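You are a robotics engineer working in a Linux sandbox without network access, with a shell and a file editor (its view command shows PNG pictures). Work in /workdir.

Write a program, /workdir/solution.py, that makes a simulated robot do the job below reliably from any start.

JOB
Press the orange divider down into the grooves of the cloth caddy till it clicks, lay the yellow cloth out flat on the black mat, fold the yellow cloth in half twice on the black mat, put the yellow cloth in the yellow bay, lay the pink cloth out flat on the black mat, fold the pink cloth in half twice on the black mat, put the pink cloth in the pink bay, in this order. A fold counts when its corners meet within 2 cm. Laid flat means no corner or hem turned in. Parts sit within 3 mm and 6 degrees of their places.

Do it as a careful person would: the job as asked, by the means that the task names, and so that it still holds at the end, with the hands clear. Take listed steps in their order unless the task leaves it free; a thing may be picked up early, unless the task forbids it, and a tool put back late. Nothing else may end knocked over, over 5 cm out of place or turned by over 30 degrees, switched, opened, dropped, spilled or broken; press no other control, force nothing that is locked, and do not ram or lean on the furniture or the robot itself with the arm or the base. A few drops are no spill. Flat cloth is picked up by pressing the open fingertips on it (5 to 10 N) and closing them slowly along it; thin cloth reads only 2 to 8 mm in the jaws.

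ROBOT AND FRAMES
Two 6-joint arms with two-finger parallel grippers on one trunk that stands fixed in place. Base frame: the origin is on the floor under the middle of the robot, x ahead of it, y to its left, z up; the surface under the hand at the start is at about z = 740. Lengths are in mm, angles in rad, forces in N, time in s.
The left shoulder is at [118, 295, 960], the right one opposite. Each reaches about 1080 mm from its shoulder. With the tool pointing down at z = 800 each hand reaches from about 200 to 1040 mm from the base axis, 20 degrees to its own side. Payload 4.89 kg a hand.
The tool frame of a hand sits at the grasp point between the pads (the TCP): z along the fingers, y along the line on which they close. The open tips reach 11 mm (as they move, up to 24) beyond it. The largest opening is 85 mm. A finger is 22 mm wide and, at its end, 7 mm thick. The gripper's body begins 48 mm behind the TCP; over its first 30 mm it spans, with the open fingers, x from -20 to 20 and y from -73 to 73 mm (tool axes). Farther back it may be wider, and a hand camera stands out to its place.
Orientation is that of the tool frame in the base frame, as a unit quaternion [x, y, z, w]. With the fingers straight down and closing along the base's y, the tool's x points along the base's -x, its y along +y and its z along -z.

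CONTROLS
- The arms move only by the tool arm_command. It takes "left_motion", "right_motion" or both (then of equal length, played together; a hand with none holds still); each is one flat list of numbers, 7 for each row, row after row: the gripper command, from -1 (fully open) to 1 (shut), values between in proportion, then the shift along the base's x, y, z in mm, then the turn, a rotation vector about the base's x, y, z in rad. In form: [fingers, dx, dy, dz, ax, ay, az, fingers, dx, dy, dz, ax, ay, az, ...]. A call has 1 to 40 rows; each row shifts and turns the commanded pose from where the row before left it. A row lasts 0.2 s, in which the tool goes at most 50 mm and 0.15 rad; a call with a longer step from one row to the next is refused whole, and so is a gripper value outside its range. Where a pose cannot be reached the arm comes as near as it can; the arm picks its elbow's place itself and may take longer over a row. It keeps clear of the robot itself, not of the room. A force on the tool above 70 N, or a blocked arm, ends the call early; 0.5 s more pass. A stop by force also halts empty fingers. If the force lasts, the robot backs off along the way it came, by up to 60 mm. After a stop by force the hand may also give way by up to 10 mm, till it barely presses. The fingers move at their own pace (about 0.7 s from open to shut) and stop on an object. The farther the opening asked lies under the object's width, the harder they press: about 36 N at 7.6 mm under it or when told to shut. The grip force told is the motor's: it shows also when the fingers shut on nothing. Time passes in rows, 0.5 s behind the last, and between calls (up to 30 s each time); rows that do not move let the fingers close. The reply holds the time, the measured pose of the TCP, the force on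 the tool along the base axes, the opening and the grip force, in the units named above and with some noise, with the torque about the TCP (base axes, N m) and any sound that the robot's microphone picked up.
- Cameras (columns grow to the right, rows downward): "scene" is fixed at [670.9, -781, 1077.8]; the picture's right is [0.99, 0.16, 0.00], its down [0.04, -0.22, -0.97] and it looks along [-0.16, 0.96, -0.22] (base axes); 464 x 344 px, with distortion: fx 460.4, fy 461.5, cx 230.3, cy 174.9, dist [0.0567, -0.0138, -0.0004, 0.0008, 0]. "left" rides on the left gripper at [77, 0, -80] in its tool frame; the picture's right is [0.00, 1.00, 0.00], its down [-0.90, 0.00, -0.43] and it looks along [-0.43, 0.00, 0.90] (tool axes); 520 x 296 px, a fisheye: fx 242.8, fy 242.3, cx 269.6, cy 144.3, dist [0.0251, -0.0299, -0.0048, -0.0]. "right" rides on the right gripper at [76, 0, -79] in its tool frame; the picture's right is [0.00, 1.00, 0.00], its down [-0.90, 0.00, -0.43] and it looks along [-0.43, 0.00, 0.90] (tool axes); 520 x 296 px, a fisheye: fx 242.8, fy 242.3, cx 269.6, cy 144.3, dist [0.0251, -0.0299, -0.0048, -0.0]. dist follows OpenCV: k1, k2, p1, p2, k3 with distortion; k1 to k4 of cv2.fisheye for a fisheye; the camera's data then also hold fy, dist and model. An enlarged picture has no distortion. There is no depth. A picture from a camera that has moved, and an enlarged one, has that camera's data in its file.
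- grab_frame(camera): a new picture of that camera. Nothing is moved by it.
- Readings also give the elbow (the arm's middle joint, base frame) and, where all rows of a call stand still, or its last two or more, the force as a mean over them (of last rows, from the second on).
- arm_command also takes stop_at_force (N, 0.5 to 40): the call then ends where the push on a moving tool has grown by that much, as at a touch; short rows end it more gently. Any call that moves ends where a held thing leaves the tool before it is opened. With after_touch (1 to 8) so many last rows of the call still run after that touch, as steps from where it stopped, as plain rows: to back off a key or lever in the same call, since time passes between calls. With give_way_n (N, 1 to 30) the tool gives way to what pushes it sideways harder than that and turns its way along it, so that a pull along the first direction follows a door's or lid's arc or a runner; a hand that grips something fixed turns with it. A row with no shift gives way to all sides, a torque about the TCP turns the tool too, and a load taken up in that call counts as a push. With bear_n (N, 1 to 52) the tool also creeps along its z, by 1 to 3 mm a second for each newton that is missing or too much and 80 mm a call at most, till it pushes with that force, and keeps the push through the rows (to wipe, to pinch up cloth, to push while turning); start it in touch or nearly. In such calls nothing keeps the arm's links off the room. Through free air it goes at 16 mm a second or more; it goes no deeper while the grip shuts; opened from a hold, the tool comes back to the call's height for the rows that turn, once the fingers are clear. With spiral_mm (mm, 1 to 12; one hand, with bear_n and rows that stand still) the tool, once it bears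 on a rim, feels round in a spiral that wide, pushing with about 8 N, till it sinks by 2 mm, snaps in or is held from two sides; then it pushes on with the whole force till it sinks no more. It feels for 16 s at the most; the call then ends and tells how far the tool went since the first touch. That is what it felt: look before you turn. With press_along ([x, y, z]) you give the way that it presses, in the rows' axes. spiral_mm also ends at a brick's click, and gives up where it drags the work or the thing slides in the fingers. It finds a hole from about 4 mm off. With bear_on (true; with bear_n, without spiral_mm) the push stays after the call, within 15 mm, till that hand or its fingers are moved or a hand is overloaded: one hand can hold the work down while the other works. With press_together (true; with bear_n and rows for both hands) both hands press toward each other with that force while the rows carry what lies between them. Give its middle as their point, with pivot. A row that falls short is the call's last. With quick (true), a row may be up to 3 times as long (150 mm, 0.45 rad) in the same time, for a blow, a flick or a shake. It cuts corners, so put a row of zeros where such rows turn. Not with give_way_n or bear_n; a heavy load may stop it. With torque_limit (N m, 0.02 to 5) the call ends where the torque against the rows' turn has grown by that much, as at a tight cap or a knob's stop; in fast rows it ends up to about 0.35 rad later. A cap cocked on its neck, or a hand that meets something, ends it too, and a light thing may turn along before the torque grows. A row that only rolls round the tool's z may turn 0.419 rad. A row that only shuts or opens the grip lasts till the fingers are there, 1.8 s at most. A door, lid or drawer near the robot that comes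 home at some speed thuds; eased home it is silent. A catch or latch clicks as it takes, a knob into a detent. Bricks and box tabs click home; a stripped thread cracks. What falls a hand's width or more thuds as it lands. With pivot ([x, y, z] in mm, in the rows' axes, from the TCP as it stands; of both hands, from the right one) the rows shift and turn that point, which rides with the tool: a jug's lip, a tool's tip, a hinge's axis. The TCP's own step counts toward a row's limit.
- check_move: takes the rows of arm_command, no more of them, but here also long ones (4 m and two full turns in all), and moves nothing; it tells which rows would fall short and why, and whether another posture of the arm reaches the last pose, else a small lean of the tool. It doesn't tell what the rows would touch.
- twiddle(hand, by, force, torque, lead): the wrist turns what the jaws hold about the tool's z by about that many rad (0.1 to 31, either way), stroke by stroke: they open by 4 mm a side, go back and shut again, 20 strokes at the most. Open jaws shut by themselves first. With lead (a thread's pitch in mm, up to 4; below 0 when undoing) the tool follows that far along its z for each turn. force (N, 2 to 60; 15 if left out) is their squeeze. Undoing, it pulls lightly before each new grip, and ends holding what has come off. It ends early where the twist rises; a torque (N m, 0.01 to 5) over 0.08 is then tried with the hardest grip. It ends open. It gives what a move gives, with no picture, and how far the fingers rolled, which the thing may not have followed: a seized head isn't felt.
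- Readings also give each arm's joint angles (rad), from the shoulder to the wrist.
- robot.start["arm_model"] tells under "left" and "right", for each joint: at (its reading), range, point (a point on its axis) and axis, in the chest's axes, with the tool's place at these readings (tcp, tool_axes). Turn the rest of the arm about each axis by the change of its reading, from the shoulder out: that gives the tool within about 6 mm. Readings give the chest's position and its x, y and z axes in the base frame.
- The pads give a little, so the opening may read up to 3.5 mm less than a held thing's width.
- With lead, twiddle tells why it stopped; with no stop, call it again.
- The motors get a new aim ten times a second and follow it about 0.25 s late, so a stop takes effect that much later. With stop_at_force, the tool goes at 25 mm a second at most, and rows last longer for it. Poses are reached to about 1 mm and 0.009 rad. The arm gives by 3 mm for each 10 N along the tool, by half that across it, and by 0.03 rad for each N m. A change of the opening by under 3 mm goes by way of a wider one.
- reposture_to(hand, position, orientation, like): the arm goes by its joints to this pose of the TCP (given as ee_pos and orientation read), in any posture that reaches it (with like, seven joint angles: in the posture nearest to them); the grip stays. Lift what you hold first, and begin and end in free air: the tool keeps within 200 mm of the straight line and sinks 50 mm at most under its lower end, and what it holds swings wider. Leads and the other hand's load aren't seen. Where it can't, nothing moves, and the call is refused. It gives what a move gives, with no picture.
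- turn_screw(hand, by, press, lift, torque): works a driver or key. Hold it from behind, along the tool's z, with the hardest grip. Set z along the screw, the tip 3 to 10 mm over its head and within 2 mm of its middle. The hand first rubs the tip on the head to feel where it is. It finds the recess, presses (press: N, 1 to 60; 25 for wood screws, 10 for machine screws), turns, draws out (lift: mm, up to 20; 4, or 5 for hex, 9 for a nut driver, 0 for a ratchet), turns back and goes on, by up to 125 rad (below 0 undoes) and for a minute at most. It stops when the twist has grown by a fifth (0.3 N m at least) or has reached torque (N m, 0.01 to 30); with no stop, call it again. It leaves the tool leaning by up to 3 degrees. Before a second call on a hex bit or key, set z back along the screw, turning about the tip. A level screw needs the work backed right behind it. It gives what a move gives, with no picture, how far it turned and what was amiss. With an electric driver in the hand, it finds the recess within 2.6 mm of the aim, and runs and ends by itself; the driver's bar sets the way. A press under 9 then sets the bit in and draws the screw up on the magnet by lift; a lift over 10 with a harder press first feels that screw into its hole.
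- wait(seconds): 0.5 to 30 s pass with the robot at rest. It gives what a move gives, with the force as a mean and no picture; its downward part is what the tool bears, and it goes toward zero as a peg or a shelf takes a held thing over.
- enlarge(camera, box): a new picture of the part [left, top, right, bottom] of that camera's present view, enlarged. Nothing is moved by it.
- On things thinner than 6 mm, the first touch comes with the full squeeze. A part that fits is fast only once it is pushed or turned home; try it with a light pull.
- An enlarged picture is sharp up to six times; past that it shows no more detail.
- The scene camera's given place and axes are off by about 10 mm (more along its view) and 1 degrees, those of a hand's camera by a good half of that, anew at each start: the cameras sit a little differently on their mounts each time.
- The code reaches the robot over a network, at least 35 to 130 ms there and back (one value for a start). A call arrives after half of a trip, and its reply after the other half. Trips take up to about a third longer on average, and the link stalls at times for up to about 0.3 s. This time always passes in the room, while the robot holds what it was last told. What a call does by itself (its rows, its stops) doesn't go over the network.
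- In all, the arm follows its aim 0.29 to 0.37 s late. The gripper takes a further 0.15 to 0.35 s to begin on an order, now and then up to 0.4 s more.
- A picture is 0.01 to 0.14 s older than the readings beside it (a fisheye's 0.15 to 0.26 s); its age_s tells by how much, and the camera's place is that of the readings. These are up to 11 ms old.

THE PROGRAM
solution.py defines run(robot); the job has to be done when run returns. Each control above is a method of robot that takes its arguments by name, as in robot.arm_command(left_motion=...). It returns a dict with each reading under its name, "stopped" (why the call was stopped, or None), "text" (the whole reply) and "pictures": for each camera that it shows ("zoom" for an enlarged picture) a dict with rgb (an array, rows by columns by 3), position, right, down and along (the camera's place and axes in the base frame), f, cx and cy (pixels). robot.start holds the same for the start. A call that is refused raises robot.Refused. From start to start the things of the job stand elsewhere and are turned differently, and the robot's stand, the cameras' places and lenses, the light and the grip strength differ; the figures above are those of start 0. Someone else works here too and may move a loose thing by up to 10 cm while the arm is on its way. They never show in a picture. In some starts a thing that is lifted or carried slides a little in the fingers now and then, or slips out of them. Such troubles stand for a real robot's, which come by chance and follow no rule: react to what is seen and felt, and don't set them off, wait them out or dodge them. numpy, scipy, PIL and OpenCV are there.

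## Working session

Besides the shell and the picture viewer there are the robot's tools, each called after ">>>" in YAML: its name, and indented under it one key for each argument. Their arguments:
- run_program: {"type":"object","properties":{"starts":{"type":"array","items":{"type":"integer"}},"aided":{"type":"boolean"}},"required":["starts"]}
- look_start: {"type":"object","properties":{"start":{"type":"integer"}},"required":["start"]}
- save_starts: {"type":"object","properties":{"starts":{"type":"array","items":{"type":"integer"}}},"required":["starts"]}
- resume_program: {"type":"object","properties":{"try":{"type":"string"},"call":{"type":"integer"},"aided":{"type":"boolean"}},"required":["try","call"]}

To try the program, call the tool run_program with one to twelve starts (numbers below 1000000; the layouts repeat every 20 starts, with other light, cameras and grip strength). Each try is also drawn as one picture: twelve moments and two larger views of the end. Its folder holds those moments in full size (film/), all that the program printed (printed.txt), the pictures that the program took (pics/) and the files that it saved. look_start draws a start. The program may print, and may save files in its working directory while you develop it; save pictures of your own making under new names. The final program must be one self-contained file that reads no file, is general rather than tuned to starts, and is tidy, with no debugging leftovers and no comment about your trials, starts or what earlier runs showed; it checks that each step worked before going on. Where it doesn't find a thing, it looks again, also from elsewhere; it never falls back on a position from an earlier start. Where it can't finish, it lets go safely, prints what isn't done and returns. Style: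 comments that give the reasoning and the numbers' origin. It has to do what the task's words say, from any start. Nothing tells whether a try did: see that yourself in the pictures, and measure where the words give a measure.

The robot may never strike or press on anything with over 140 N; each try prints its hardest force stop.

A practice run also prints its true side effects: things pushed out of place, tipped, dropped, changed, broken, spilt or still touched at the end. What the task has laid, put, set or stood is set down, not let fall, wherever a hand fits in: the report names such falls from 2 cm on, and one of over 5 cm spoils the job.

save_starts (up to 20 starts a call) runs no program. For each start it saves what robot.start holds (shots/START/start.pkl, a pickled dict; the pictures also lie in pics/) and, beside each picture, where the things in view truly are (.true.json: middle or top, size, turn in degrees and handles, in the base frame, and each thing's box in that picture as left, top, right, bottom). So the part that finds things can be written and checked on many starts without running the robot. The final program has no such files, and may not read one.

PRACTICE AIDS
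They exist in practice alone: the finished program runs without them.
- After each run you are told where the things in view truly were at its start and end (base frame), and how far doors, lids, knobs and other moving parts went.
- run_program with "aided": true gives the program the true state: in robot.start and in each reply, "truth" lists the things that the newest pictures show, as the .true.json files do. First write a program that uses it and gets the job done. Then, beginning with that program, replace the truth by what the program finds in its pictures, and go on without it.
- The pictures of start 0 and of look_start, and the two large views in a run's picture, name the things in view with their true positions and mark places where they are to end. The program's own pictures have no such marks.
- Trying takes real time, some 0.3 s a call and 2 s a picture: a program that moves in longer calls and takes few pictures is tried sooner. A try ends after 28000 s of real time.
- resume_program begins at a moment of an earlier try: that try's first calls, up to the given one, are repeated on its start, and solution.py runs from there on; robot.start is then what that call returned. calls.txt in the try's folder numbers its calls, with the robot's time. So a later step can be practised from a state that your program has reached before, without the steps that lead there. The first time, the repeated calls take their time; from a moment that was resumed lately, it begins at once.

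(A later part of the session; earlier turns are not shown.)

```bash
cd /workdir/dev; cat src/d_*.py src/e_*.py src/f_*.py
```

```text
class Bench:
    """The workplace as the robot has found it: table height, mat and caddy."""

    def __init__(self, robot):
        self.arms = Arms(robot)
        self.eyes = Eyes(robot, self.arms)
        self.neutral = {hand: neutral_colour(self.eyes.first[hand]) for hand in HANDS}
        self.table = TABLE_GUESS
        self.mat = self.caddy = None

    def over(self, xy, height):
        return at_height(xy, self.table + height)

    def reach(self, hand, xy, height, yaw, lean=(0.0, 0.0), opening=0.0):
        """The pose with the fingertips there; at the rim of the arm's reach they lean outward as needed."""
        outward = toward(self.arms.bearing(hand, xy))
        for more in np.arange(0.0, 0.8, 0.04):
            pose = tip_pose(self.over(xy, height), tool_axes(yaw, lean + more * outward), opening)
            if self.arms.slack(hand, pose) > 10.0:
                break
        return pose

    def park(self, hand):
        """Takes a hand out of the other's way: first sideways at a safe height, as the arms may overlap."""
        side = 1 if hand == "left" else -1
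        rest = Pose(self.over(self.arms.shoulder(hand)[:2] + [370, 220], 260), tool_axes(-0.6 * side))
        p, R = self.arms.aim[hand]
        if np.linalg.norm(p - rest.p) > 5:
            high = at_height(p, max(p[2], self.table + 135))        # the fingertips clear the divider
            aside = at_height((p + rest.p) / 2, high[2])
            self.arms.follow({hand: [Pose(high, R), Pose(aside, R), rest]})

    def face(self, hand, point, yaw, distance, slant=Eyes.SLANT):
        """Turns a hand's camera on a point, from nearer the shoulder if that is all the arm can do."""
        pose = self.eyes.pose_to_see(hand, point, yaw, distance, slant)
        while self.arms.slack(hand, pose) < 15.0:
            pose = Pose(pose.p + 10.0 * unit(self.arms.shoulder(hand) - pose.p), pose.R)
        self.arms.go({hand: pose}, opening=WIDE_OPEN)

    def look(self, hand, xy, half, yaw, distance, slant=Eyes.SLANT):
        """An enlarged picture of a square of the table."""
        self.face(hand, self.over(xy, 0), yaw, distance, slant)
        return self.eyes.close_up(hand, self.over(square(xy, half, yaw), 0))

    def search(self, hand, spot, name, first=250):
        """Looks over the table on the hand's side, from one place after another, till spot finds the thing."""
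        side = 1 if hand == "left" else -1
        for y, yaw in ((first, 0.0), (150, 0.0), (450, 0.0), (250, -0.7), (250, 0.7), (0, -0.4)):
            self.arms.go({hand: Pose(self.over([540, side * y], 440), tool_axes(side * yaw))}, opening=WIDE_OPEN)
            found = spot(self.eyes.wide(hand), self.neutral[hand])
            if found is not None:
                return found
        raise Trouble(f"the {name} is nowhere to be seen")

    def survey_mat(self):
        """Finds the mat, feels the table's height on it and calibrates the left camera on its outline."""
        self.park("right")
        mat = self.search("left", spot_mat, "black mat")
        self.arms.go({"left": self.reach("left", mat.middle, 20, 0.0)}, opening=0.0)
        self.arms.play(self.arms.rows_through({"left": [raised(self.arms.aim["left"], -45)]}, 15), stop_at_force=3)
        self.arms.stand(["left"], [0.0] * 5, bear_n=4)
        self.table = self.arms.tip("left")[2] + 0.5         # the pads give that much
        self.arms.go({"left": raised(self.arms.aim["left"], 100)})
        # The whole mat from three sides fixes the camera's twist, a corner from close by its place.
        views = [self.look("left", mat.middle, mat.half.max() + 40, yaw, 520) for yaw in (1.5, 0.0, -1.5)]
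        whole = [box for box in (spot_mat(view, self.neutral["left"]) for view in views) if box is not None] or [mat]
        mat = max(whole, key=lambda box: box.half.prod())._replace(middle=np.mean([box.middle for box in whole], axis=0))
        corner = min(square(mat.middle, 0.8 * mat.half, mat.yaw),
                     key=lambda xy: np.linalg.norm(xy - self.arms.shoulder("left")[:2]))
        views += [self.look("left", corner, 110, yaw, 260, 0.5) for yaw in (-1.5, 0.0)]
        self.mat, self.eyes.mount["left"] = fit_mat(views, mat, self.table)

    def survey_caddy(self):
        """Finds the empty caddy and calibrates the right camera on its floor patches."""
        self.park("left")
        caddy = self.search("right", spot_bays, "cloth caddy", 50)
        views = [self.look("right", caddy.middle, 210, yaw, distance, slant)
                 for yaw, distance, slant in ((-1.2, 330, 0.1), (0.2, 470, 0.3), (1.6, 330, 0.4))]
        self.caddy, self.eyes.mount["right"] = fit_caddy(views, self.neutral["right"], caddy, self.table)

    def survey(self):
        keep_trying(self.survey_mat, 2)
        keep_trying(self.survey_caddy, 2)

    def find_caddy_again(self, hand):
        caddy = self.search(hand, spot_bays, "cloth caddy", 50)
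        view = self.look(hand, caddy.middle, 210, self.arms.bearing(hand, caddy.middle), 400, 0.1)
        self.caddy, _ = fit_caddy([view], self.neutral[hand], caddy, self.table)

    def find_bay_again(self, colour):
        """Measures an empty bay once more with the right camera: the caddy is loose and may have been moved."""
        def spot(view, neutral):
            found = (self.caddy.moved_to(colour, floor) for floor in spot_floors(view, neutral, colour))
            return min(found, key=lambda caddy: np.linalg.norm(caddy.middle - self.caddy.middle), default=None)

        def from_above(caddy):      # from aside, the divider hides part of the floor
            return self.look("right", caddy.bay(colour), 120, 1.2, 380, 0.25)

        from_above(self.caddy)
        caddy = spot(self.eyes.wide("right"), self.neutral["right"]) or self.search("right", spot, f"{colour} bay", 50)
        self.caddy, _ = fit_caddy([from_above(caddy)], self.neutral["right"], caddy, self.table, [colour])


# ----------------------------------------------------------------------------------------------
# The divider
# ----------------------------------------------------------------------------------------------

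# Its own frame: the origin in the middle of its lower edge, x along it, z toward the handle. It is
# a 188 x 3 x 50 mm plate under a 91 x 14 x 14 mm bar, whose rounded edges take 2.5 mm off the outline.
DIVIDER_CORNERS = np.array([*itertools.product((-94, 94), (-1.5, 1.5), (0, 50)),
                            *itertools.product((-45.5, 45.5), (-6.7, 6.7), (75, 86.5))])
BAR_HEIGHT, BAR_WIDTH = 82.0, 14.0
COMPASS = np.array([toward(angle) for angle in np.linspace(0, 2 * math.pi, 48, endpoint=False)]).T


def placed(pose, points):
    return pose.p + np.asarray(points, float) @ pose.R.T


def seen_from(frame, pose):
    return Pose((pose.p - frame.p) @ frame.R, frame.R.T @ pose.R)


def spot_divider(view, neutral):
    """The divider, roughly: of the orange things of about its size the reddest, since wood can look orange too."""
    plan = whole_table(view, TABLE_GUESS + 50)
    hue = cv2.cvtColor(balanced(plan.rgb, neutral), cv2.COLOR_RGB2HSV)[..., 0]
    for blob in sorted(blobs(colour_mask(plan.rgb, neutral, "orange") & plan.seen, 120),
                       key=lambda blob: np.percentile(hue[blob], 20)):
        box, _ = box_round(plan, blob)
        if 40 < box.half.max() < 130 and box.half.min() < 60:      # seen edge on, only the bar shows
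            return box.middle, box.yaw + math.pi / 2 * box.half.argmax()
    return None


def fit_divider(views, neutral, place, guess):
    """Fits the divider's pose, place(values), to how far its outline extends in every direction.

    Returns the pose and the mean miss in mm."""
    def errors(values, rough):
        pose, misses = place(values), []
        for view, free, extents in zip(views, frees, seen):
            pixels = view.pixels(placed(pose, DIVIDER_CORNERS))
            miss = (pixels @ COMPASS).max(axis=0) - extents
            # A corner that is out of sight may lie beyond what is seen of the outline.
            in_sight = rough or sample(free, pixels[(pixels @ COMPASS).argmax(axis=0)])
            scale = np.linalg.norm(pose.p - view.place) / view.focal[0]
            misses.append(scale * np.where(miss > 0, miss * in_sight, miss))
        return np.concatenate(misses)

    frees, seen = [view.unblocked() for view in views], []
    for view in views:
        hull = cv2.convexHull(view.pixels(placed(place(np.asarray(guess, float)), DIVIDER_CORNERS)).astype(np.int32))
        expected = cv2.dilate(cv2.fillConvexPoly(np.zeros(view.rgb.shape[:2], np.uint8), hull, 1), np.ones((31, 31))) > 0
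        mask = colour_mask(view.rgb, neutral, "orange")
        # Dilating joins the bar to the plate across their dark edges.
        parts = [blob & mask for blob in blobs(ndimage.binary_dilation(ndimage.binary_opening(mask), iterations=3), 200)]
        part = max(parts, key=lambda part: np.sum(part & expected), default=~expected)
        if not (part & expected).any():
            raise Trouble("the divider is not where it was seen")
        seen.append((np.argwhere(part)[:, ::-1] @ COMPASS).max(axis=0))
    # The first fit counts every corner as seen, or it could settle with one end pushed out of the picture.
    for rough in (True, False):
        fit = least_squares(errors, guess, args=(rough,), loss="soft_l1", x_scale="jac", max_nfev=60)
        guess = fit.x
    return place(fit.x), np.abs(fit.fun).mean()


class DividerJob:
    """The right hand takes the divider by its bar and presses it home, while the left one watches."""

    CARRY = Caddy.RIM + 32.0        # clears the rim even if the bar slides down to the fingertips

    def __init__(self, bench):
        self.bench, self.arms, self.eyes = bench, bench.arms, bench.eyes
        self.taken_from = None      # the divider's pose before it was drawn out
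        self.held = None            # its pose in the tool frame

    def standing(self, values):
        """Upright at x, y and yaw. The stand and the caddy hold it at the same height."""
        return Pose(self.bench.over(values, Caddy.FLOOR), turn(values[2] * UP))

    def seat(self):
        caddy = self.bench.caddy
        return self.standing([*caddy.middle, self.comfortable(caddy.middle, caddy.yaw + math.pi / 2)])

    def comfortable(self, xy, yaw):
        """Of the two yaws that lie along the divider, the one that looks away from the right shoulder."""
        bearing = self.arms.bearing("right", xy)
        return bearing + wrap(yaw - bearing, math.pi)

    def close_up(self, hand, pose, yaw, distance, slant=Eyes.SLANT):
        middle = placed(pose, [0, 0, 45])
        self.bench.face(hand, middle, yaw, distance, slant)
        return self.eyes.close_up(hand, at_height(square(middle, 125, yaw), middle[2]))

    def find(self):
        xy, yaw = self.bench.search("right", spot_divider, "orange divider")
        guess = [*xy, self.comfortable(xy, yaw)]
        views = [self.close_up("right", self.standing(guess), guess[2] + aside, 300) for aside in (-0.9, 0.0)]
        pose, miss = fit_divider(views, self.bench.neutral["right"], self.standing, guess)
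        if miss > 2.0:      # a good fit misses by 0.5 mm
            raise Trouble("the divider does not stand upright")
        return pose

    def take(self, pose):
        """Grips the bar from above, deep in the jaws so that a slide does not lose it, and draws it out."""
        grip = Pose(placed(pose, [0, 0, BAR_HEIGHT - 5]), pose.R @ tool_axes(0.0))
        self.arms.go({"right": raised(grip, 50)}, opening=60.0)
        view = self.eyes.wide("right")
        along_bar = placed(pose, [[x, y, BAR_HEIGHT + 6] for x in (-35, 0, 35) for y in (-2, 2)])
        if sample(colour_mask(view.rgb, self.bench.neutral["right"], "orange"), view.pixels(along_bar)).min() < 0.5:
            raise Trouble("the divider has been moved")
        self.arms.go_exactly({"right": grip}, speed=80)
        self.arms.stand(["right"], [BAR_WIDTH + 8, 0.0])
        self.check_grip()
        self.taken_from, self.held = pose, seen_from(grip, pose)
        self.arms.go({"right": raised(grip, self.CARRY)}, speed=60)

    def check_grip(self):
        if abs(self.arms.width("right") - BAR_WIDTH) > 4.0:
            raise Trouble("the divider is not in the hand")

    def tool_for(self, pose):
        """The tool pose that brings the divider to a pose."""
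        R = pose.R @ self.held.R.T
        return Pose(pose.p - R @ self.held.p, R)

    def watch(self):
        """Measures with the left camera how the divider sits in the jaws; it can only slide in its own plane."""
        def slid(values):
            return Pose(placed(pose, [values[0], 0, values[1]]), pose.R @ turn([0, values[2], 0]))

        self.arms.settle()
        tool = self.arms.pose("right")
        pose = Pose(placed(tool, self.held.p), tool.R @ self.held.R)
        view = self.close_up("left", pose, heading(pose.R[:, 0]) - 1.8, 400, 0.9)
        self.check_grip()
        found, _ = fit_divider([view], self.bench.neutral["left"], slid, [0.0, 0.0, 0.0])
        # This view is good to about 2 mm, so a smaller change is more likely its own error.
        if np.abs(placed(found, DIVIDER_CORNERS) - placed(pose, DIVIDER_CORNERS)).max() > 3.0:
            self.held = seen_from(tool, found)

    def enter(self, home):
        """Lowers the plate into both grooves, which leave it about 2 mm of play either way.

        Where an end lands on the rim, the torque tells which one, and the next try is further from it."""
        along, side = self.seat().R[:, 0], self.seat().R[:, 1]
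        shift = 0.0
        for aside in (0.0, 0.0, 0.0, 2.0, -2.0):
            over = Pose(home.p + shift * along + aside * side + (Caddy.RIM + 1) * UP, home.R)
            self.arms.go({"right": Pose(at_height(self.arms.aim["right"].p, over.p[2]), over.R)}, speed=80)
            self.arms.go_exactly({"right": over})
            self.check_grip()
            self.arms.play(self.arms.rows_through({"right": [raised(over, -22)]}, 10), stop_at_force=5)
            self.arms.stand(["right"], [0.0] * 8, bear_n=4)
            if self.arms.pose("right").p[2] < over.p[2] - 14:
                return
            torque = np.array(self.arms.reading["right_wrist_torque"], float)
            shift = np.clip(shift - 1.8 * np.sign(torque @ np.cross(along, UP)), -3.6, 3.6)
        raise Trouble("the divider does not enter the grooves")

    def press_home(self, home):
        self.arms.heard.clear()
        depth = self.arms.aim["right"].p[2] - home.p[2]
        self.arms.play(self.arms.rows_through({"right": [raised(self.arms.aim["right"], -depth)]}, 25), stop_at_force=8)
        for force in (28, 40):
            self.arms.stand(["right"], [0.0] * 10, bear_n=force)
            if any("snap" in sound or "click" in sound for sound in self.arms.heard):
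                return
        raise Trouble("the divider did not click")

    def draw_out(self):
        """Lifts the divider clear, and holds it over the place from which it was taken."""
        p, R = self.arms.aim["right"]
        clear = Pose(at_height(p, self.tool_for(self.taken_from).p[2] + self.CARRY), R)
        self.arms.follow({"right": [clear, raised(self.tool_for(self.taken_from), self.CARRY)]}, speed=60)

    def insert(self):
        """Tries until it clicks; between tries the hand steps aside so that the caddy can be measured again."""
        for tries_left in (2, 1, 0):
            self.arms.go({"right": raised(self.tool_for(self.seat()), self.CARRY)}, speed=120)
            self.watch()
            home = self.tool_for(self.seat())
            try:
                self.enter(home)
                return self.press_home(home)
            except Trouble:
                self.check_grip()
                if not tries_left:
                    raise
            self.draw_out()
            self.bench.find_caddy_again("left")

    def let_go(self):
        self.held = None
        self.arms.stand(["right"], [50.0])
        self.arms.go({"right": raised(self.arms.aim["right"], 70)}, speed=120)
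        self.bench.park("left")

    def put_back(self):
        """After a mishap: a divider that is still in the hand goes back to where it stood."""
        if self.held is not None and self.arms.holds("right"):
            self.draw_out()
            self.arms.play(self.arms.rows_through({"right": [self.tool_for(self.taken_from)]}, 25), stop_at_force=5)
        self.let_go()

    def run(self):
        def attempt():
            self.take(self.find())
            self.insert()

        keep_trying(attempt, 3, self.put_back)
        self.let_go()


# ----------------------------------------------------------------------------------------------
# Seeing a cloth
# ----------------------------------------------------------------------------------------------

CLOTH_SIDE = 300.0


class Outline:
    """The outline of a cloth on the table, anticlockwise."""

    def __init__(self, plan, blob):
        contour = max(cv2.findContours(blob.astype(np.uint8), cv2.RETR_EXTERNAL, cv2.CHAIN_APPROX_NONE)[0], key=len)
        self.plan = plan
        self.mask = cv2.drawContours(np.zeros(blob.shape, np.uint8), [contour], 0, 1, -1) > 0
        self.points = plan.points(contour[::-1, 0])
        self.inside = plan.points(np.argwhere(self.mask)[:, ::-1])
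        self.area = len(self.inside) * plan.cell ** 2
        self.middle = self.inside.mean(axis=0)
        self.whole = not (self.mask & ~ndimage.binary_erosion(plan.seen, iterations=2)).any()

    def corners(self):
        """The cloth's four corners, anticlockwise: the points that span the most area, right angles preferred."""
        vertices = cv2.approxPolyDP(self.points.astype(np.float32), 2.0, True)[:, 0].astype(float)
        if len(vertices) < 4:
            raise Trouble("the cloth shows no four corners")
        likeness = np.array([self.squareness(vertex) for vertex in vertices])
        choices = np.array(list(itertools.combinations(np.sort(np.argsort(-likeness)[:24]), 4)))
        first, second = (vertices[choices[:, n + 2]] - vertices[choices[:, n]] for n in (0, 1))
        areas = first[:, 0] * second[:, 1] - first[:, 1] * second[:, 0]
        apart = np.linalg.norm(vertices[choices] - vertices[np.roll(choices, 1, axis=1)], axis=2).min(axis=1) > 50
        return vertices[choices[np.argmax(apart * areas * np.prod(0.7 + 0.3 * likeness[choices], axis=1))]]

    def squareness(self, point):
        """1 where the outline makes a clean right angle, falling toward 0 for blunt or pointed pleats."""
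        misses = [(self.wedge(point, radius)[1] - math.pi / 2) / 0.5 for radius in (12.0, 26.0)]
        return math.exp(-np.sum(np.square(misses)))

    def wedge(self, corner, radius=30.0):
        """The direction in which the cloth lies from a corner, and the angle that it fills there."""
        near = self.inside[np.linalg.norm(self.inside - corner, axis=1) < radius]
        cells = radius / self.plan.cell      # the cells along the wedge's two sides count half
        return unit(near.mean(axis=0) - corner), 2 * (len(near) - cells) / cells ** 2

    def farthest(self, point, way, band):
        """From a point, straight along a way to as far as the cloth reaches within band mm to either side."""
        offsets = self.points - point
        within = np.abs(offsets @ across(way)) < band
        if not within.any():
            raise Trouble("the cloth is not where it was expected")
        return point + way * (offsets[within] @ way).max()

    def tip(self, way, depth):
        """The outermost point along a way, sideways in the middle of the cloth's last so many mm."""
        end = (self.points @ way).max()
        middle = self.inside[self.inside @ way > end - depth].mean(axis=0)
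        return middle + (end - middle @ way) * way

    def fan(self, way):
        """How far apart the corners of stacked plies lie that point along a way: each makes a sharp bend."""
        step = round(2.5 / self.plan.cell)
        legs = np.roll(self.points, -step, axis=0) - self.points
        headings = np.arctan2(legs[:, 1], legs[:, 0])
        bends = wrap(headings - np.roll(headings, step))
        sharp = (bends > 0.45) & (bends == ndimage.maximum_filter1d(bends, 2 * step, mode="wrap"))
        corners = self.points[sharp & (np.linalg.norm(self.points - self.tip(way, 25), axis=1) < 72)]
        return np.linalg.norm(corners - corners[:, None], axis=2).max(initial=0.0)

    def breadth(self, way):
        """How long the side is that faces a way, with every ply that shows there."""
        side = self.points[self.points @ way > (self.points @ way).max() - 30]
        return np.ptp(side @ across(way))


def cloth_outline(plan, neutral, colour, caddy=None, least=3000.0):
    """The largest patch of a colour, of at least so many mm2; the caddy with its coloured floors is left out."""
    mask = colour_mask(plan.rgb, neutral, colour) & plan.seen
    if caddy is not None:
        footprint = plan.cells(square(caddy.middle, Caddy.HALF + 5, caddy.yaw))
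        mask = cv2.fillConvexPoly(mask.astype(np.uint8), footprint.round().astype(np.int32), 0) > 0
    if not mask.any():
        return None
    # Against the black mat a blurred edge keeps its hue far out; its colourfulness fades at the true edge.
    strength = colourfulness(plan.rgb, neutral)
    mask &= strength > 0.4 * np.median(strength[mask])
    # Closing bridges the dark lines between plies and in creases.
    bridge = cv2.getStructuringElement(cv2.MORPH_ELLIPSE, (2 * int(2.5 / plan.cell) + 1,) * 2)
    found = blobs(cv2.morphologyEx(mask.astype(np.uint8), cv2.MORPH_CLOSE, bridge), least / plan.cell ** 2)
    return Outline(plan, found[0]) if found else None
```

```bash
cd /workdir/dev; cat src/g_*.py src/h_*.py src/i_*.py src/j_*.py
```

```text
# ----------------------------------------------------------------------------------------------
# Holding a cloth
# ----------------------------------------------------------------------------------------------

Grip = namedtuple("Grip", "xy yaw lean")
UPRIGHT = np.zeros(2)
DOWN = [0, 0, -1]


class Pinch:
    """Hands that hold a cloth together. Their moves are given for the point midway between them."""

    def __init__(self, bench, grips):
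        self.bench, self.arms, self.grips = bench, bench.arms, grips
        self.hands = list(grips)
        self.middle = np.mean([grip.xy for grip in grips.values()], axis=0)

    def poses(self, middle, height, leans=None, opening=0.0):
        """The height may differ between the hands, as {hand: height}; leans are added to those of the grips."""
        heights = height if isinstance(height, dict) else dict.fromkeys(self.hands, height)
        return {hand: self.bench.reach(hand, grip.xy - self.middle + middle, heights[hand], grip.yaw,
                                       grip.lean + (leans or {}).get(hand, UPRIGHT), opening)
                for hand, grip in self.grips.items()}

    def hover(self, opening, height=45.0):
        """The left hand goes first: it comes from looking at the cloth, across the right one's way."""
        high = self.poses(self.middle, 115, opening=opening)
        for hand in sorted(self.hands):
            self.arms.go({hand: high[hand]}, opening=opening)
        self.arms.go_exactly(self.poses(self.middle, height, opening=opening))

    def gather(self, opening, force):
        """Presses the open fingertips on the cloth and closes them along it."""
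        self.arms.go(self.poses(self.middle, 4, opening=opening), speed=100)
        self.arms.stand(self.hands, [opening] * 7, bear_n=force, press_along=DOWN)
        # The tips come forward as they close; wide jaws close in steps of 2.5 mm of that, for the arm to give way.
        steps = [step for step in (78.0, 70.0, 61.0, 50.0, 36.0, 0.0) if step < opening - 5]
        self.arms.stand(self.hands, steps, bear_n=force, press_along=DOWN)
        self.arms.stand(self.hands, [0.0])

    def give_back(self, opening):
        """Undoes a pinch: opening while they press, the fingertips smooth the ridge out again."""
        self.arms.stand(self.hands, [opening], bear_n=5, press_along=DOWN)
        self.withdraw(opening)

    def check(self):
        if not all(self.arms.holds(hand) for hand in self.hands):
            raise Trouble("the cloth is not in the hand")

    def move(self, stations, speed=130.0, opening=0.0):
        """Moves through stations given as (middle, height) or (middle, height, leans)."""
        poses = [self.poses(*station, opening=opening) for station in stations]
        self.arms.follow({hand: [pose[hand] for pose in poses] for hand in self.hands}, speed)

    def carry(self, stations, speed=130.0):
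        self.move(stations, speed)
        self.check()

    def withdraw(self, opening, back=30.0, up=70.0):
        """Opens, and draws the fingers out along their own direction so that they do not hook the cloth."""
        self.arms.stand(self.hands, [opening])
        out = {hand: Pose(self.arms.aim[hand].p - back * self.arms.aim[hand].R[:, 2], self.arms.aim[hand].R)
               for hand in self.hands}
        self.arms.go(out, 60)
        self.arms.go({hand: raised(pose, up) for hand, pose in out.items()}, 120)


class Cloth:
    """One cloth: finds it with the left camera, and spreads it by sliding its corners apart."""

    INSET = 16.0        # the shut fingertips, 22 by 14 mm, then lie wholly on the corner

    def __init__(self, bench, colour):
        self.bench, self.arms, self.colour = bench, bench.arms, colour
        self.last_seen = None
        yaw = wrap(bench.mat.yaw, math.pi / 2)
        self.ahead, self.aside = toward(yaw), across(toward(yaw))
        # As near the right arm as the mat allows, less a margin, or that arm could not reach the hems.
        self.place = bench.mat.middle - (bench.mat.half.min() - CLOTH_SIDE / 2 - 18.0) * (self.ahead + self.aside)

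    def outline(self, view, middle, half, height=2.0, cell=1.0, hand="left"):
        plan = Plan(view, self.bench.table + height, middle, half, cell)
        return cloth_outline(plan, self.bench.neutral[hand], self.colour, self.bench.caddy, 0.05 * half ** 2)

    def spot(self, view, neutral):
        # Even folded twice it covers 150 mm square; smaller things of its colour are something else.
        return cloth_outline(whole_table(view, self.bench.table + 10), neutral, self.colour, self.bench.caddy, 12000)

    def see(self, near=None, half=240.0, height=2.0):
        """The whole outline, from above. Where the cloth is not, or only in part, it looks again."""
        self.bench.park("right")
        near = self.last_seen if near is None else near
        for _ in range(4):
            if near is None:
                near = self.bench.search("left", self.spot, f"{self.colour} cloth", 520).middle
            found = self.outline(self.bench.look("left", near, half, 0.0, 160 + 1.4 * half, 0.15), near, half + 30, height)
            near = self.last_seen = None if found is None else found.middle
            if found is not None and found.whole:
                return found
            half = min(half + 40.0, 280.0)
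        raise Trouble(f"the {self.colour} cloth cannot be seen whole")

    def still_there(self, hand, on, off):
        """Whether, seen from just above, the cloth covers the points on and leaves the points off bare."""
        view = self.bench.eyes.wide(hand)
        mask = colour_mask(view.rgb, self.bench.neutral[hand], self.colour)
        covered = sample(mask, view.pixels(self.bench.over([*on, *off], 2))) > 0.5
        return covered[:len(on)].all() and not covered[len(on):].any()

    def slide(self, corner, inward, goal, goal_inward):
        """Presses the shut fingertips on a corner and slides it to a goal, turning it on the way."""
        arms, reach = self.arms, self.bench.reach
        start, end = corner + self.INSET * inward, goal + self.INSET * goal_inward
        twist = wrap(heading(goal_inward) - heading(inward))
        bearing = arms.bearing("left", start)
        yaw = bearing + wrap(heading(inward) + twist / 2 - math.pi / 2 - bearing, math.pi) - twist / 2
        arms.go({"left": reach("left", start, 80, yaw)}, opening=0.0)           # over the highest heap
        if not self.still_there("left", [start], [corner - 14 * inward]):
            return
        arms.go({"left": reach("left", start, 4, yaw)}, speed=150)
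        arms.stand(["left"], [0.0] * 4, bear_n=6)
        there = reach("left", end, 0, yaw + twist)
        there = raised(there, arms.aim["left"].p[2] - reach("left", start, 0, yaw).p[2])
        arms.play(arms.rows_through({"left": [there]}, 110), bear_n=6)
        arms.go({"left": raised(arms.aim["left"], 90)})

    @staticmethod
    def matched(corners, goals):
        """The corners in the order that turns the cloth least; one that lies on a goal already keeps it."""
        def cost(order):
            ways = np.linalg.norm(order - goals, axis=1)
            return np.sum(ways ** 2) - 200.0 ** 2 * np.sum(ways < 12)

        return min((np.roll(corners, n, axis=0) for n in range(4)), key=cost)

    @staticmethod
    def lies_flat(outline, corners):
        """A turned corner is blunt and shortens two sides; a turned hem or a pleat takes away from the area."""
        sides = np.linalg.norm(corners - np.roll(corners, 1, axis=0), axis=1)
        return (sides.min() > CLOTH_SIDE - 11 and outline.area > 0.955 * CLOTH_SIDE ** 2
                and all(abs(outline.wedge(corner, 26)[1] - math.pi / 2) < 0.45 for corner in corners))

    def spread(self, outline):
        """Slides corner after corner to a square on the mat until the cloth lies flat there; returns its corners."""
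        goals = square(self.place, CLOTH_SIDE / 2 - 1, heading(self.ahead))
        # Cloth can be pulled but not pushed, so the two corners that lead the way go first, the nearer one before.
        turns = list(np.argsort(goals @ (outline.middle - self.place)))
        turns[:2] = sorted(turns[:2], key=lambda n: goals[n] @ self.ahead)
        for count in range(14):
            corners = self.matched(outline.corners(), goals)
            misses = np.linalg.norm(corners - goals, axis=1)
            if misses.max() < 12 and self.lies_flat(outline, corners):
                return corners
            astray = [n for n in turns if misses[n] > 6] or turns
            # A corner that does not show clearly waits out the first round: the others may draw it out.
            clear = [n for n in astray if outline.squareness(corners[n]) > 0.25]
            n = clear[0] if clear and count in (1, 2) else astray[0]
            inward = unit(outline.wedge(corners[n])[0] + unit(outline.middle - corners[n]))
            self.slide(corners[n], inward, goals[n], unit(self.place - goals[n]))
            turns.append(turns.pop(turns.index(n)))
            # Dragged by a corner, the cloth trails half its diagonal behind it.
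            trailing = goals[n] + 0.7 * CLOTH_SIDE * unit(outline.middle - goals[n])
            outline = self.see(trailing, 240.0 if np.linalg.norm(trailing - self.place) > 15 else 200.0)
        raise Trouble(f"the {self.colour} cloth will not lie flat")


# ----------------------------------------------------------------------------------------------
# Folding a cloth
# ----------------------------------------------------------------------------------------------

Stack = namedtuple("Stack", "tip out fan")      # four corners: where they end, which way they point, how far apart


class Folding(Cloth):
    """Folds a cloth by lifting it along its middle line: the halves hang level and are laid down together.

    Folded once it is a strip that runs ahead, with its crease on the right. Folded twice it is a
    packet, with the four corners stacked at its far left."""

    SIZES = {1: (CLOTH_SIDE, CLOTH_SIDE / 2), 2: (CLOTH_SIDE / 2, CLOTH_SIDE / 2)}
    HANGING = CLOTH_SIDE / 2 + 10       # from this height the halves hang just clear of the mat

    def __init__(self, bench, colour):
        super().__init__(bench, colour)
        self.folds = 0          # how many have been begun
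        self.neat = True        # whether all of them came out at their size

    def frame(self, outline):
        """The folded cloth's corners, the near right one first, and the direction of its sides that run ahead."""
        upright = square(outline.middle, np.array(self.SIZES[self.folds]) / 2, heading(self.ahead))
        corners = self.matched(outline.corners(), upright)
        return corners, unit(corners[1] + corners[2] - corners[0] - corners[3])

    def overhang(self, outline):
        """By how many mm the sides miss the size of an exact fold; infinite if the area is far off too."""
        length, width = self.SIZES[self.folds]
        if not 0.8 < outline.area / (length * width) < 1.25:
            return math.inf
        along = self.frame(outline)[1]
        sides = np.array([outline.breadth(way) for way in (along, -along, across(along), -across(along))])
        return np.abs(sides - [width, width, length, length]).max()

    def take(self, pinch, opening, force, beyond, height=45.0):
        """Pinches the cloth up, once a last look has shown it under the left hand and not at the point beyond."""
        pinch.hover(opening, height)
        grip = pinch.grips["left"].xy
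        if not self.still_there("left", [grip + 8 * unit(grip - beyond)], [beyond]):
            raise Trouble(f"the {self.colour} cloth has been moved")
        pinch.gather(opening, force)

    def close_outline(self, point, half, yaw, distance, slant):
        near = self.outline(self.bench.look("left", point, half + 10, yaw, distance, slant), point, half, 1, 0.25)
        if near is None:
            raise Trouble(f"the {self.colour} cloth has been moved")
        return near

    def fold_once(self, corners):
        """The hands take the middles of the near and the far hem, the 22 mm wide fingers just inside them."""
        near, far = (corners[0] + corners[3]) / 2, (corners[1] + corners[2]) / 2
        along = unit(far - near)
        aside, yaw = across(along), heading(along)
        near, far = near - 1.5 * aside, far - 1.5 * aside       # offsets the few mm that the upper half gains as it lands
        pinch = Pinch(self.bench, {"right": Grip(near + 13 * along, yaw, UPRIGHT),
                                   "left": Grip(far - 12 * along, yaw, UPRIGHT)})
        self.take(pinch, 40.0, 7, far + 14 * along)
        self.folds = 1
        start = pinch.middle
        pinch.carry([(start, 60)])
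        # Drawn 3 mm apart, the hands keep the crease from sagging.
        pinch.grips["right"] = Grip(near + 10 * along, yaw, -0.15 * along)
        # The hands travel 70 mm farther than they sink, which drags the hems out from under the halves.
        end = start + ((self.place - start) @ aside - 113) * aside
        pinch.carry([(start + 32 * aside, self.HANGING), (end + 220 * aside, self.HANGING)])
        pinch.carry([(end + 148 * aside, 110), (end + 48 * aside, 26), (end, 9)], 100)
        # Leaving sideways and low, the trailing finger strokes the pinched ridge flat.
        self.arms.stand(HANDS, [30.0])
        pinch.move([(end, 5), (end - 40 * aside, 5)], 40, 30.0)
        pinch.withdraw(30.0)
        return self.see(end + 62 * aside, 180)

    def pinch_strip(self, strip, inside):
        """Pinches the middles of the strip's hems and of its crease; returns the pinch and the strip's direction.

        A ply comes up only if the fingertips touch it, so the left hand must bear on the very edge. It
        leans in by 0.5 rad and then stands on the tips' outer edge alone, 9.2 mm from their middle;
        that edge is set so many mm inside the outline."""
        corners, along = self.frame(strip)
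        aside = across(along)
        crease = strip.farthest((corners[0] + corners[1]) / 2, -aside, 25)
        # The half that lands underneath falls 6 mm short, so it is given that much more.
        hem = strip.farthest((corners[2] + corners[3]) / 2 + 3 * along, aside, 25)
        near = self.close_outline(hem, 45, heading(-aside), 190, Eyes.SLANT)
        first, second = (near.farthest(hem + way * along, aside, 4) for way in (23, -23))
        hem, inward = (first + second) / 2, across(unit(second - first))
        pinch = Pinch(self.bench, {"left": Grip(hem + (9.2 + inside) * inward, heading(inward), 0.5 * inward),
                                   "right": Grip(crease + 13 * aside, heading(aside), 0.1 * aside)})
        self.take(pinch, 40.0, 7, hem + 12 * aside, 30)
        return pinch, along

    def smooth(self, strip):
        """Draws the strip's ends apart if a pinch has left a ridge across it, which shortens it."""
        corners, along = self.frame(strip)
        lost = CLOTH_SIDE - strip.breadth(across(along))
        if lost < 6:
            return strip
        for out in (-along, along):
            end = strip.farthest(corners.mean(axis=0), out, 10)
            self.slide(end, -out, end + (lost / 2 + 4) * out, -out)
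        return self.see(strip.middle, 180)

    def lay_halves(self, pinch, along):
        """Lifts the strip across its middle till the halves hang free, and lays them down toward the robot."""
        def station(way, height, tilt, back=0.0):
            # The crease is stiffer than the hems and hangs lower, so the right hand carries 14 mm higher.
            # Toward the end both lean back, to lay the pinched ridge down rather than leave it standing.
            return (pinch.middle + way * along, {"left": height, "right": height + 14.0 * tilt},
                    {"left": 0.7 * back * along, "right": 0.4 * back * along})

        self.folds = 2
        top = self.HANGING + 5
        pinch.carry([station(0, 55, 0.3)])
        pinch.carry([station(0, 80, 0.5), station(32, top, 1), station(135, top, 1)])
        # The foremost corner flares 20 mm ahead and would be rolled under, so the ends first brush
        # lightly over the mat for 60 mm, which sweeps them all back.
        pinch.carry([station(125, 140, 1), station(65, 120, 1, 0.3), station(28, 70, 0.8, 0.6),
                     station(-32, 26, 0.5, 1), station(-140, 10, 0, 1)], 100)
        pinch.withdraw(26.0)
        return self.see(pinch.middle - 80 * along, 130, 4)

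    def fold_again(self, strip):
        """Pinches the strip across its middle until both hands hold both plies, then folds it there."""
        inside = 0.7
        for _ in range(5):
            pinch, along = self.pinch_strip(self.smooth(strip), inside)
            # One ply, doubled in the pinch, reads up to 3 mm at the hem and 2 mm at the crease; a wad reads over 6.
            if self.arms.width("left") <= 3.05:
                inside += -1.2 if self.arms.holds("left") else 2.0
            elif 2.05 < self.arms.width("right") < 6.2:
                return self.lay_halves(pinch, along)
            pinch.give_back(45.0)
            strip = self.see(strip.middle, 180)
        raise Trouble(f"the hems of the {self.colour} cloth do not come up together")

    def see_stack(self, packet):
        """The packet's four corners, from close by."""
        along = self.frame(packet)[1]
        out = unit(along + across(along))
        near = self.close_outline(packet.tip(out, 5) - 42 * out, 55, -1.0, 200, 0.15)
        return Stack(near.tip(out, 25), out, near.fan(out))

    def pinch_stack(self, stack):
        """Pinches the four corners as one.

        Wide open, 22 mm behind the tip, the fingers straddle the stack and reach the mat, so that
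        they sweep every ply together."""
        pinch = Pinch(self.bench, {"left": Grip(stack.tip - 22.0 * stack.out, heading(-stack.out), UPRIGHT)})
        self.take(pinch, WIDE_OPEN, 9, stack.tip + 6 * stack.out)
        pinch.check()
        return pinch

    def lay_stack(self, pinch, way, stations, speed):
        """Leads the stack through stations (along the way, height, lean), lets go and pats it flat.

        The lean points the corners ahead, so that they do not fall back on the packet."""
        def path(*rows):
            return [(pinch.middle + ahead * way, height, {"left": lean * way}) for ahead, height, lean in rows]

        end, low, _ = stations[-1]
        pinch.carry(path(*stations), speed)
        pinch.withdraw(30.0, 35, 30)
        self.arms.stand(["left"], [0.0])
        # The pat comes slanting from behind: from above it would crumple the upper corners, which still stand up.
        pinch.move(path((end - 35, low + 60, 0.45), (end - 35, low + 25, 0.45)))
        pinch.move(path((end + 5, low - 1.5, 0.45)), 40)
        pinch.move(path((end + 5, low + 120, 0.45)), 100)

    def square_up(self, stack):
        """Draws the packet a little way by its corners, which brings those that stick out back to the others."""
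        self.lay_stack(self.pinch_stack(stack), stack.out, [(0, 50, 0.3), (30, 45, 0.6), (70, 5, 0.6)], 100)
        return self.see(stack.tip - 40 * stack.out, 130, 4)


# ----------------------------------------------------------------------------------------------
# The whole job
# ----------------------------------------------------------------------------------------------

class ClothJob(Folding):
    """Takes one cloth from its heap to its bay."""

    MOST_FAN = 20.5         # the corners have to meet within 20 mm; the picture overstates their distance a little
    MOST_OVERHANG = 20.0    # a good fold keeps its sides within 15 mm
    WORKABLE = 35.0         # beyond this overhang the cloth is no strip or packet at all

    def fold(self):
        """Takes up the work from the state in which the cloth is seen to be; returns the packet's corners."""
        def checked(outline):
            overhang = self.overhang(outline)
            if overhang > self.WORKABLE:
                raise Trouble(f"the {self.colour} cloth does not lie as it was folded")
            self.neat &= overhang < self.MOST_OVERHANG
            return outline

        outline = self.see(half=190.0)
        while self.folds and self.overhang(outline) > self.WORKABLE:
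            self.folds -= 1
        if self.folds == 0:
            self.neat = True
            outline = checked(self.fold_once(self.spread(outline)))
        if self.folds == 1:
            outline = checked(self.fold_again(outline))
        self.bench.find_bay_again(self.colour)
        self.bench.park("right")
        stack = self.see_stack(outline)
        if stack.fan > self.MOST_FAN:
            stack = self.see_stack(checked(self.square_up(stack)))
        if not self.neat or stack.fan > self.MOST_FAN:
            print(f"The corners of the {self.colour} cloth may lie over 2 cm apart.")
        return stack

    def put_away(self, stack):
        """Carries the packet hanging by its corners, and draws it into the bay along the diagonal."""
        bench, arms = self.bench, self.arms
        pinch, out = self.pinch_stack(stack), stack.out
        thickness = arms.width("left")
        # An arc that peels the packet off the mat without dragging it; it then hangs 180 mm deep.
        pinch.carry([(pinch.middle - back * out, height) for back, height in ((11, 54), (45, 125), (107, 199), (125, 219))])

        # It comes in over the bay's outer corner on the mat's side, so that it never crosses the divider.
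        bay, outward = bench.caddy.bay(self.colour), bench.caddy.outward(self.colour)
        way = -unit(outward + np.sign(across(outward) @ (bench.mat.middle - bay)) * across(outward))
        yaw = min(heading(-way) + 0.1, arms.bearing("left", bay) + 3.1)
        # The wrist rolls in three stages, to go round on the side where it has room.
        for xy, stage in (((bench.mat.middle + bay - 190 * way) / 2, -0.8), (bay - 190 * way, min(yaw, math.pi / 4))):
            Pinch(bench, {"left": Grip(xy, stage, UPRIGHT)}).carry([(xy, 220)])
        pinch = Pinch(bench, {"left": Grip(bay, yaw, UPRIGHT)})
        pinch.carry([(bay - 195 * way, 215), (bay - 195 * way, 170)])
        if arms.width("left") < 0.5 * thickness:        # the squeeze alone thins the stack by up to 40 %
            raise Trouble("a corner has slipped out of the jaws")
        # The lower end lands outside the caddy and trails in over the rim, which keeps the packet stretched.
        self.lay_stack(pinch, way, [(-150, 125, 0), (-90, 90, 0.15), (-30, 70, 0.4), (26, 55, 0.6), (61, 35, 0.6),
                                    (82, Caddy.FLOOR + 4, 0.6)], 80)
        arms.go({"left": bench.reach("left", bay, 170, 0.5)})
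        if arms.holds("left"):
            raise Trouble(f"the {self.colour} cloth has stayed in the hand")

    def check_bay(self):
        """Nothing of the cloth may lie on the rim or outside the bay."""
        bench, caddy = self.bench, self.bench.caddy
        bay = caddy.bay(self.colour)
        plan = Plan(bench.look("left", bay, 150, -0.5, 380, 0.05), bench.table + Caddy.RIM, bay, 150)
        inside = plan.cells(square(bay, Caddy.BAY_HALF + 4, caddy.yaw)).round().astype(np.int32)
        outside = cv2.fillConvexPoly((colour_mask(plan.rgb, bench.neutral["left"], self.colour) & plan.seen).astype(np.uint8), inside, 0)
        if ndimage.binary_opening(outside, iterations=3).sum() > 400:
            raise Trouble(f"the {self.colour} cloth hangs over the rim")

    def set_down(self):
        """After a mishap: lays on the mat what the hands still hold, and lifts them clear."""
        arms = self.arms
        holding = [hand for hand in HANDS if arms.holds(hand)]
        if holding:
            pinch = Pinch(self.bench, {hand: Grip(arms.tip(hand)[:2], arms.yaw(hand), UPRIGHT) for hand in holding})
            place = pinch.middle
            if np.abs(place - self.bench.mat.middle).max() > self.bench.mat.half.min():
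                place = self.bench.mat.middle
                pinch.move([(pinch.middle, 300), (place, 300)])
            pinch.move([(place, 15)], 100)
            self.last_seen = place
        arms.stand(HANDS, [45.0])
        arms.go({hand: raised(arms.aim[hand], max(0.0, self.bench.table + 130 - arms.tip(hand)[2])) for hand in HANDS}, 100)

    def run(self):
        keep_trying(lambda: self.put_away(self.fold()), 4, self.set_down)
        self.check_bay()


def run(robot):
    """Does the steps in their order, and stops at the first that cannot be done."""
    bench = Bench(robot)
    to_do = ["pressing the divider home"] + [f"folding the {colour} cloth and putting it away" for colour in CLOTHS]
    try:
        bench.survey()
        for job in [DividerJob(bench)] + [ClothJob(bench, colour) for colour in CLOTHS]:
            job.run()
            to_do.pop(0)
        print("The job is done.")
    except Trouble as trouble:
        print(f"Stopped because {trouble}. Not done: {'; '.join(to_do)}.")
    for hand in HANDS:
        with contextlib.suppress(Trouble):
            bench.park(hand)
```

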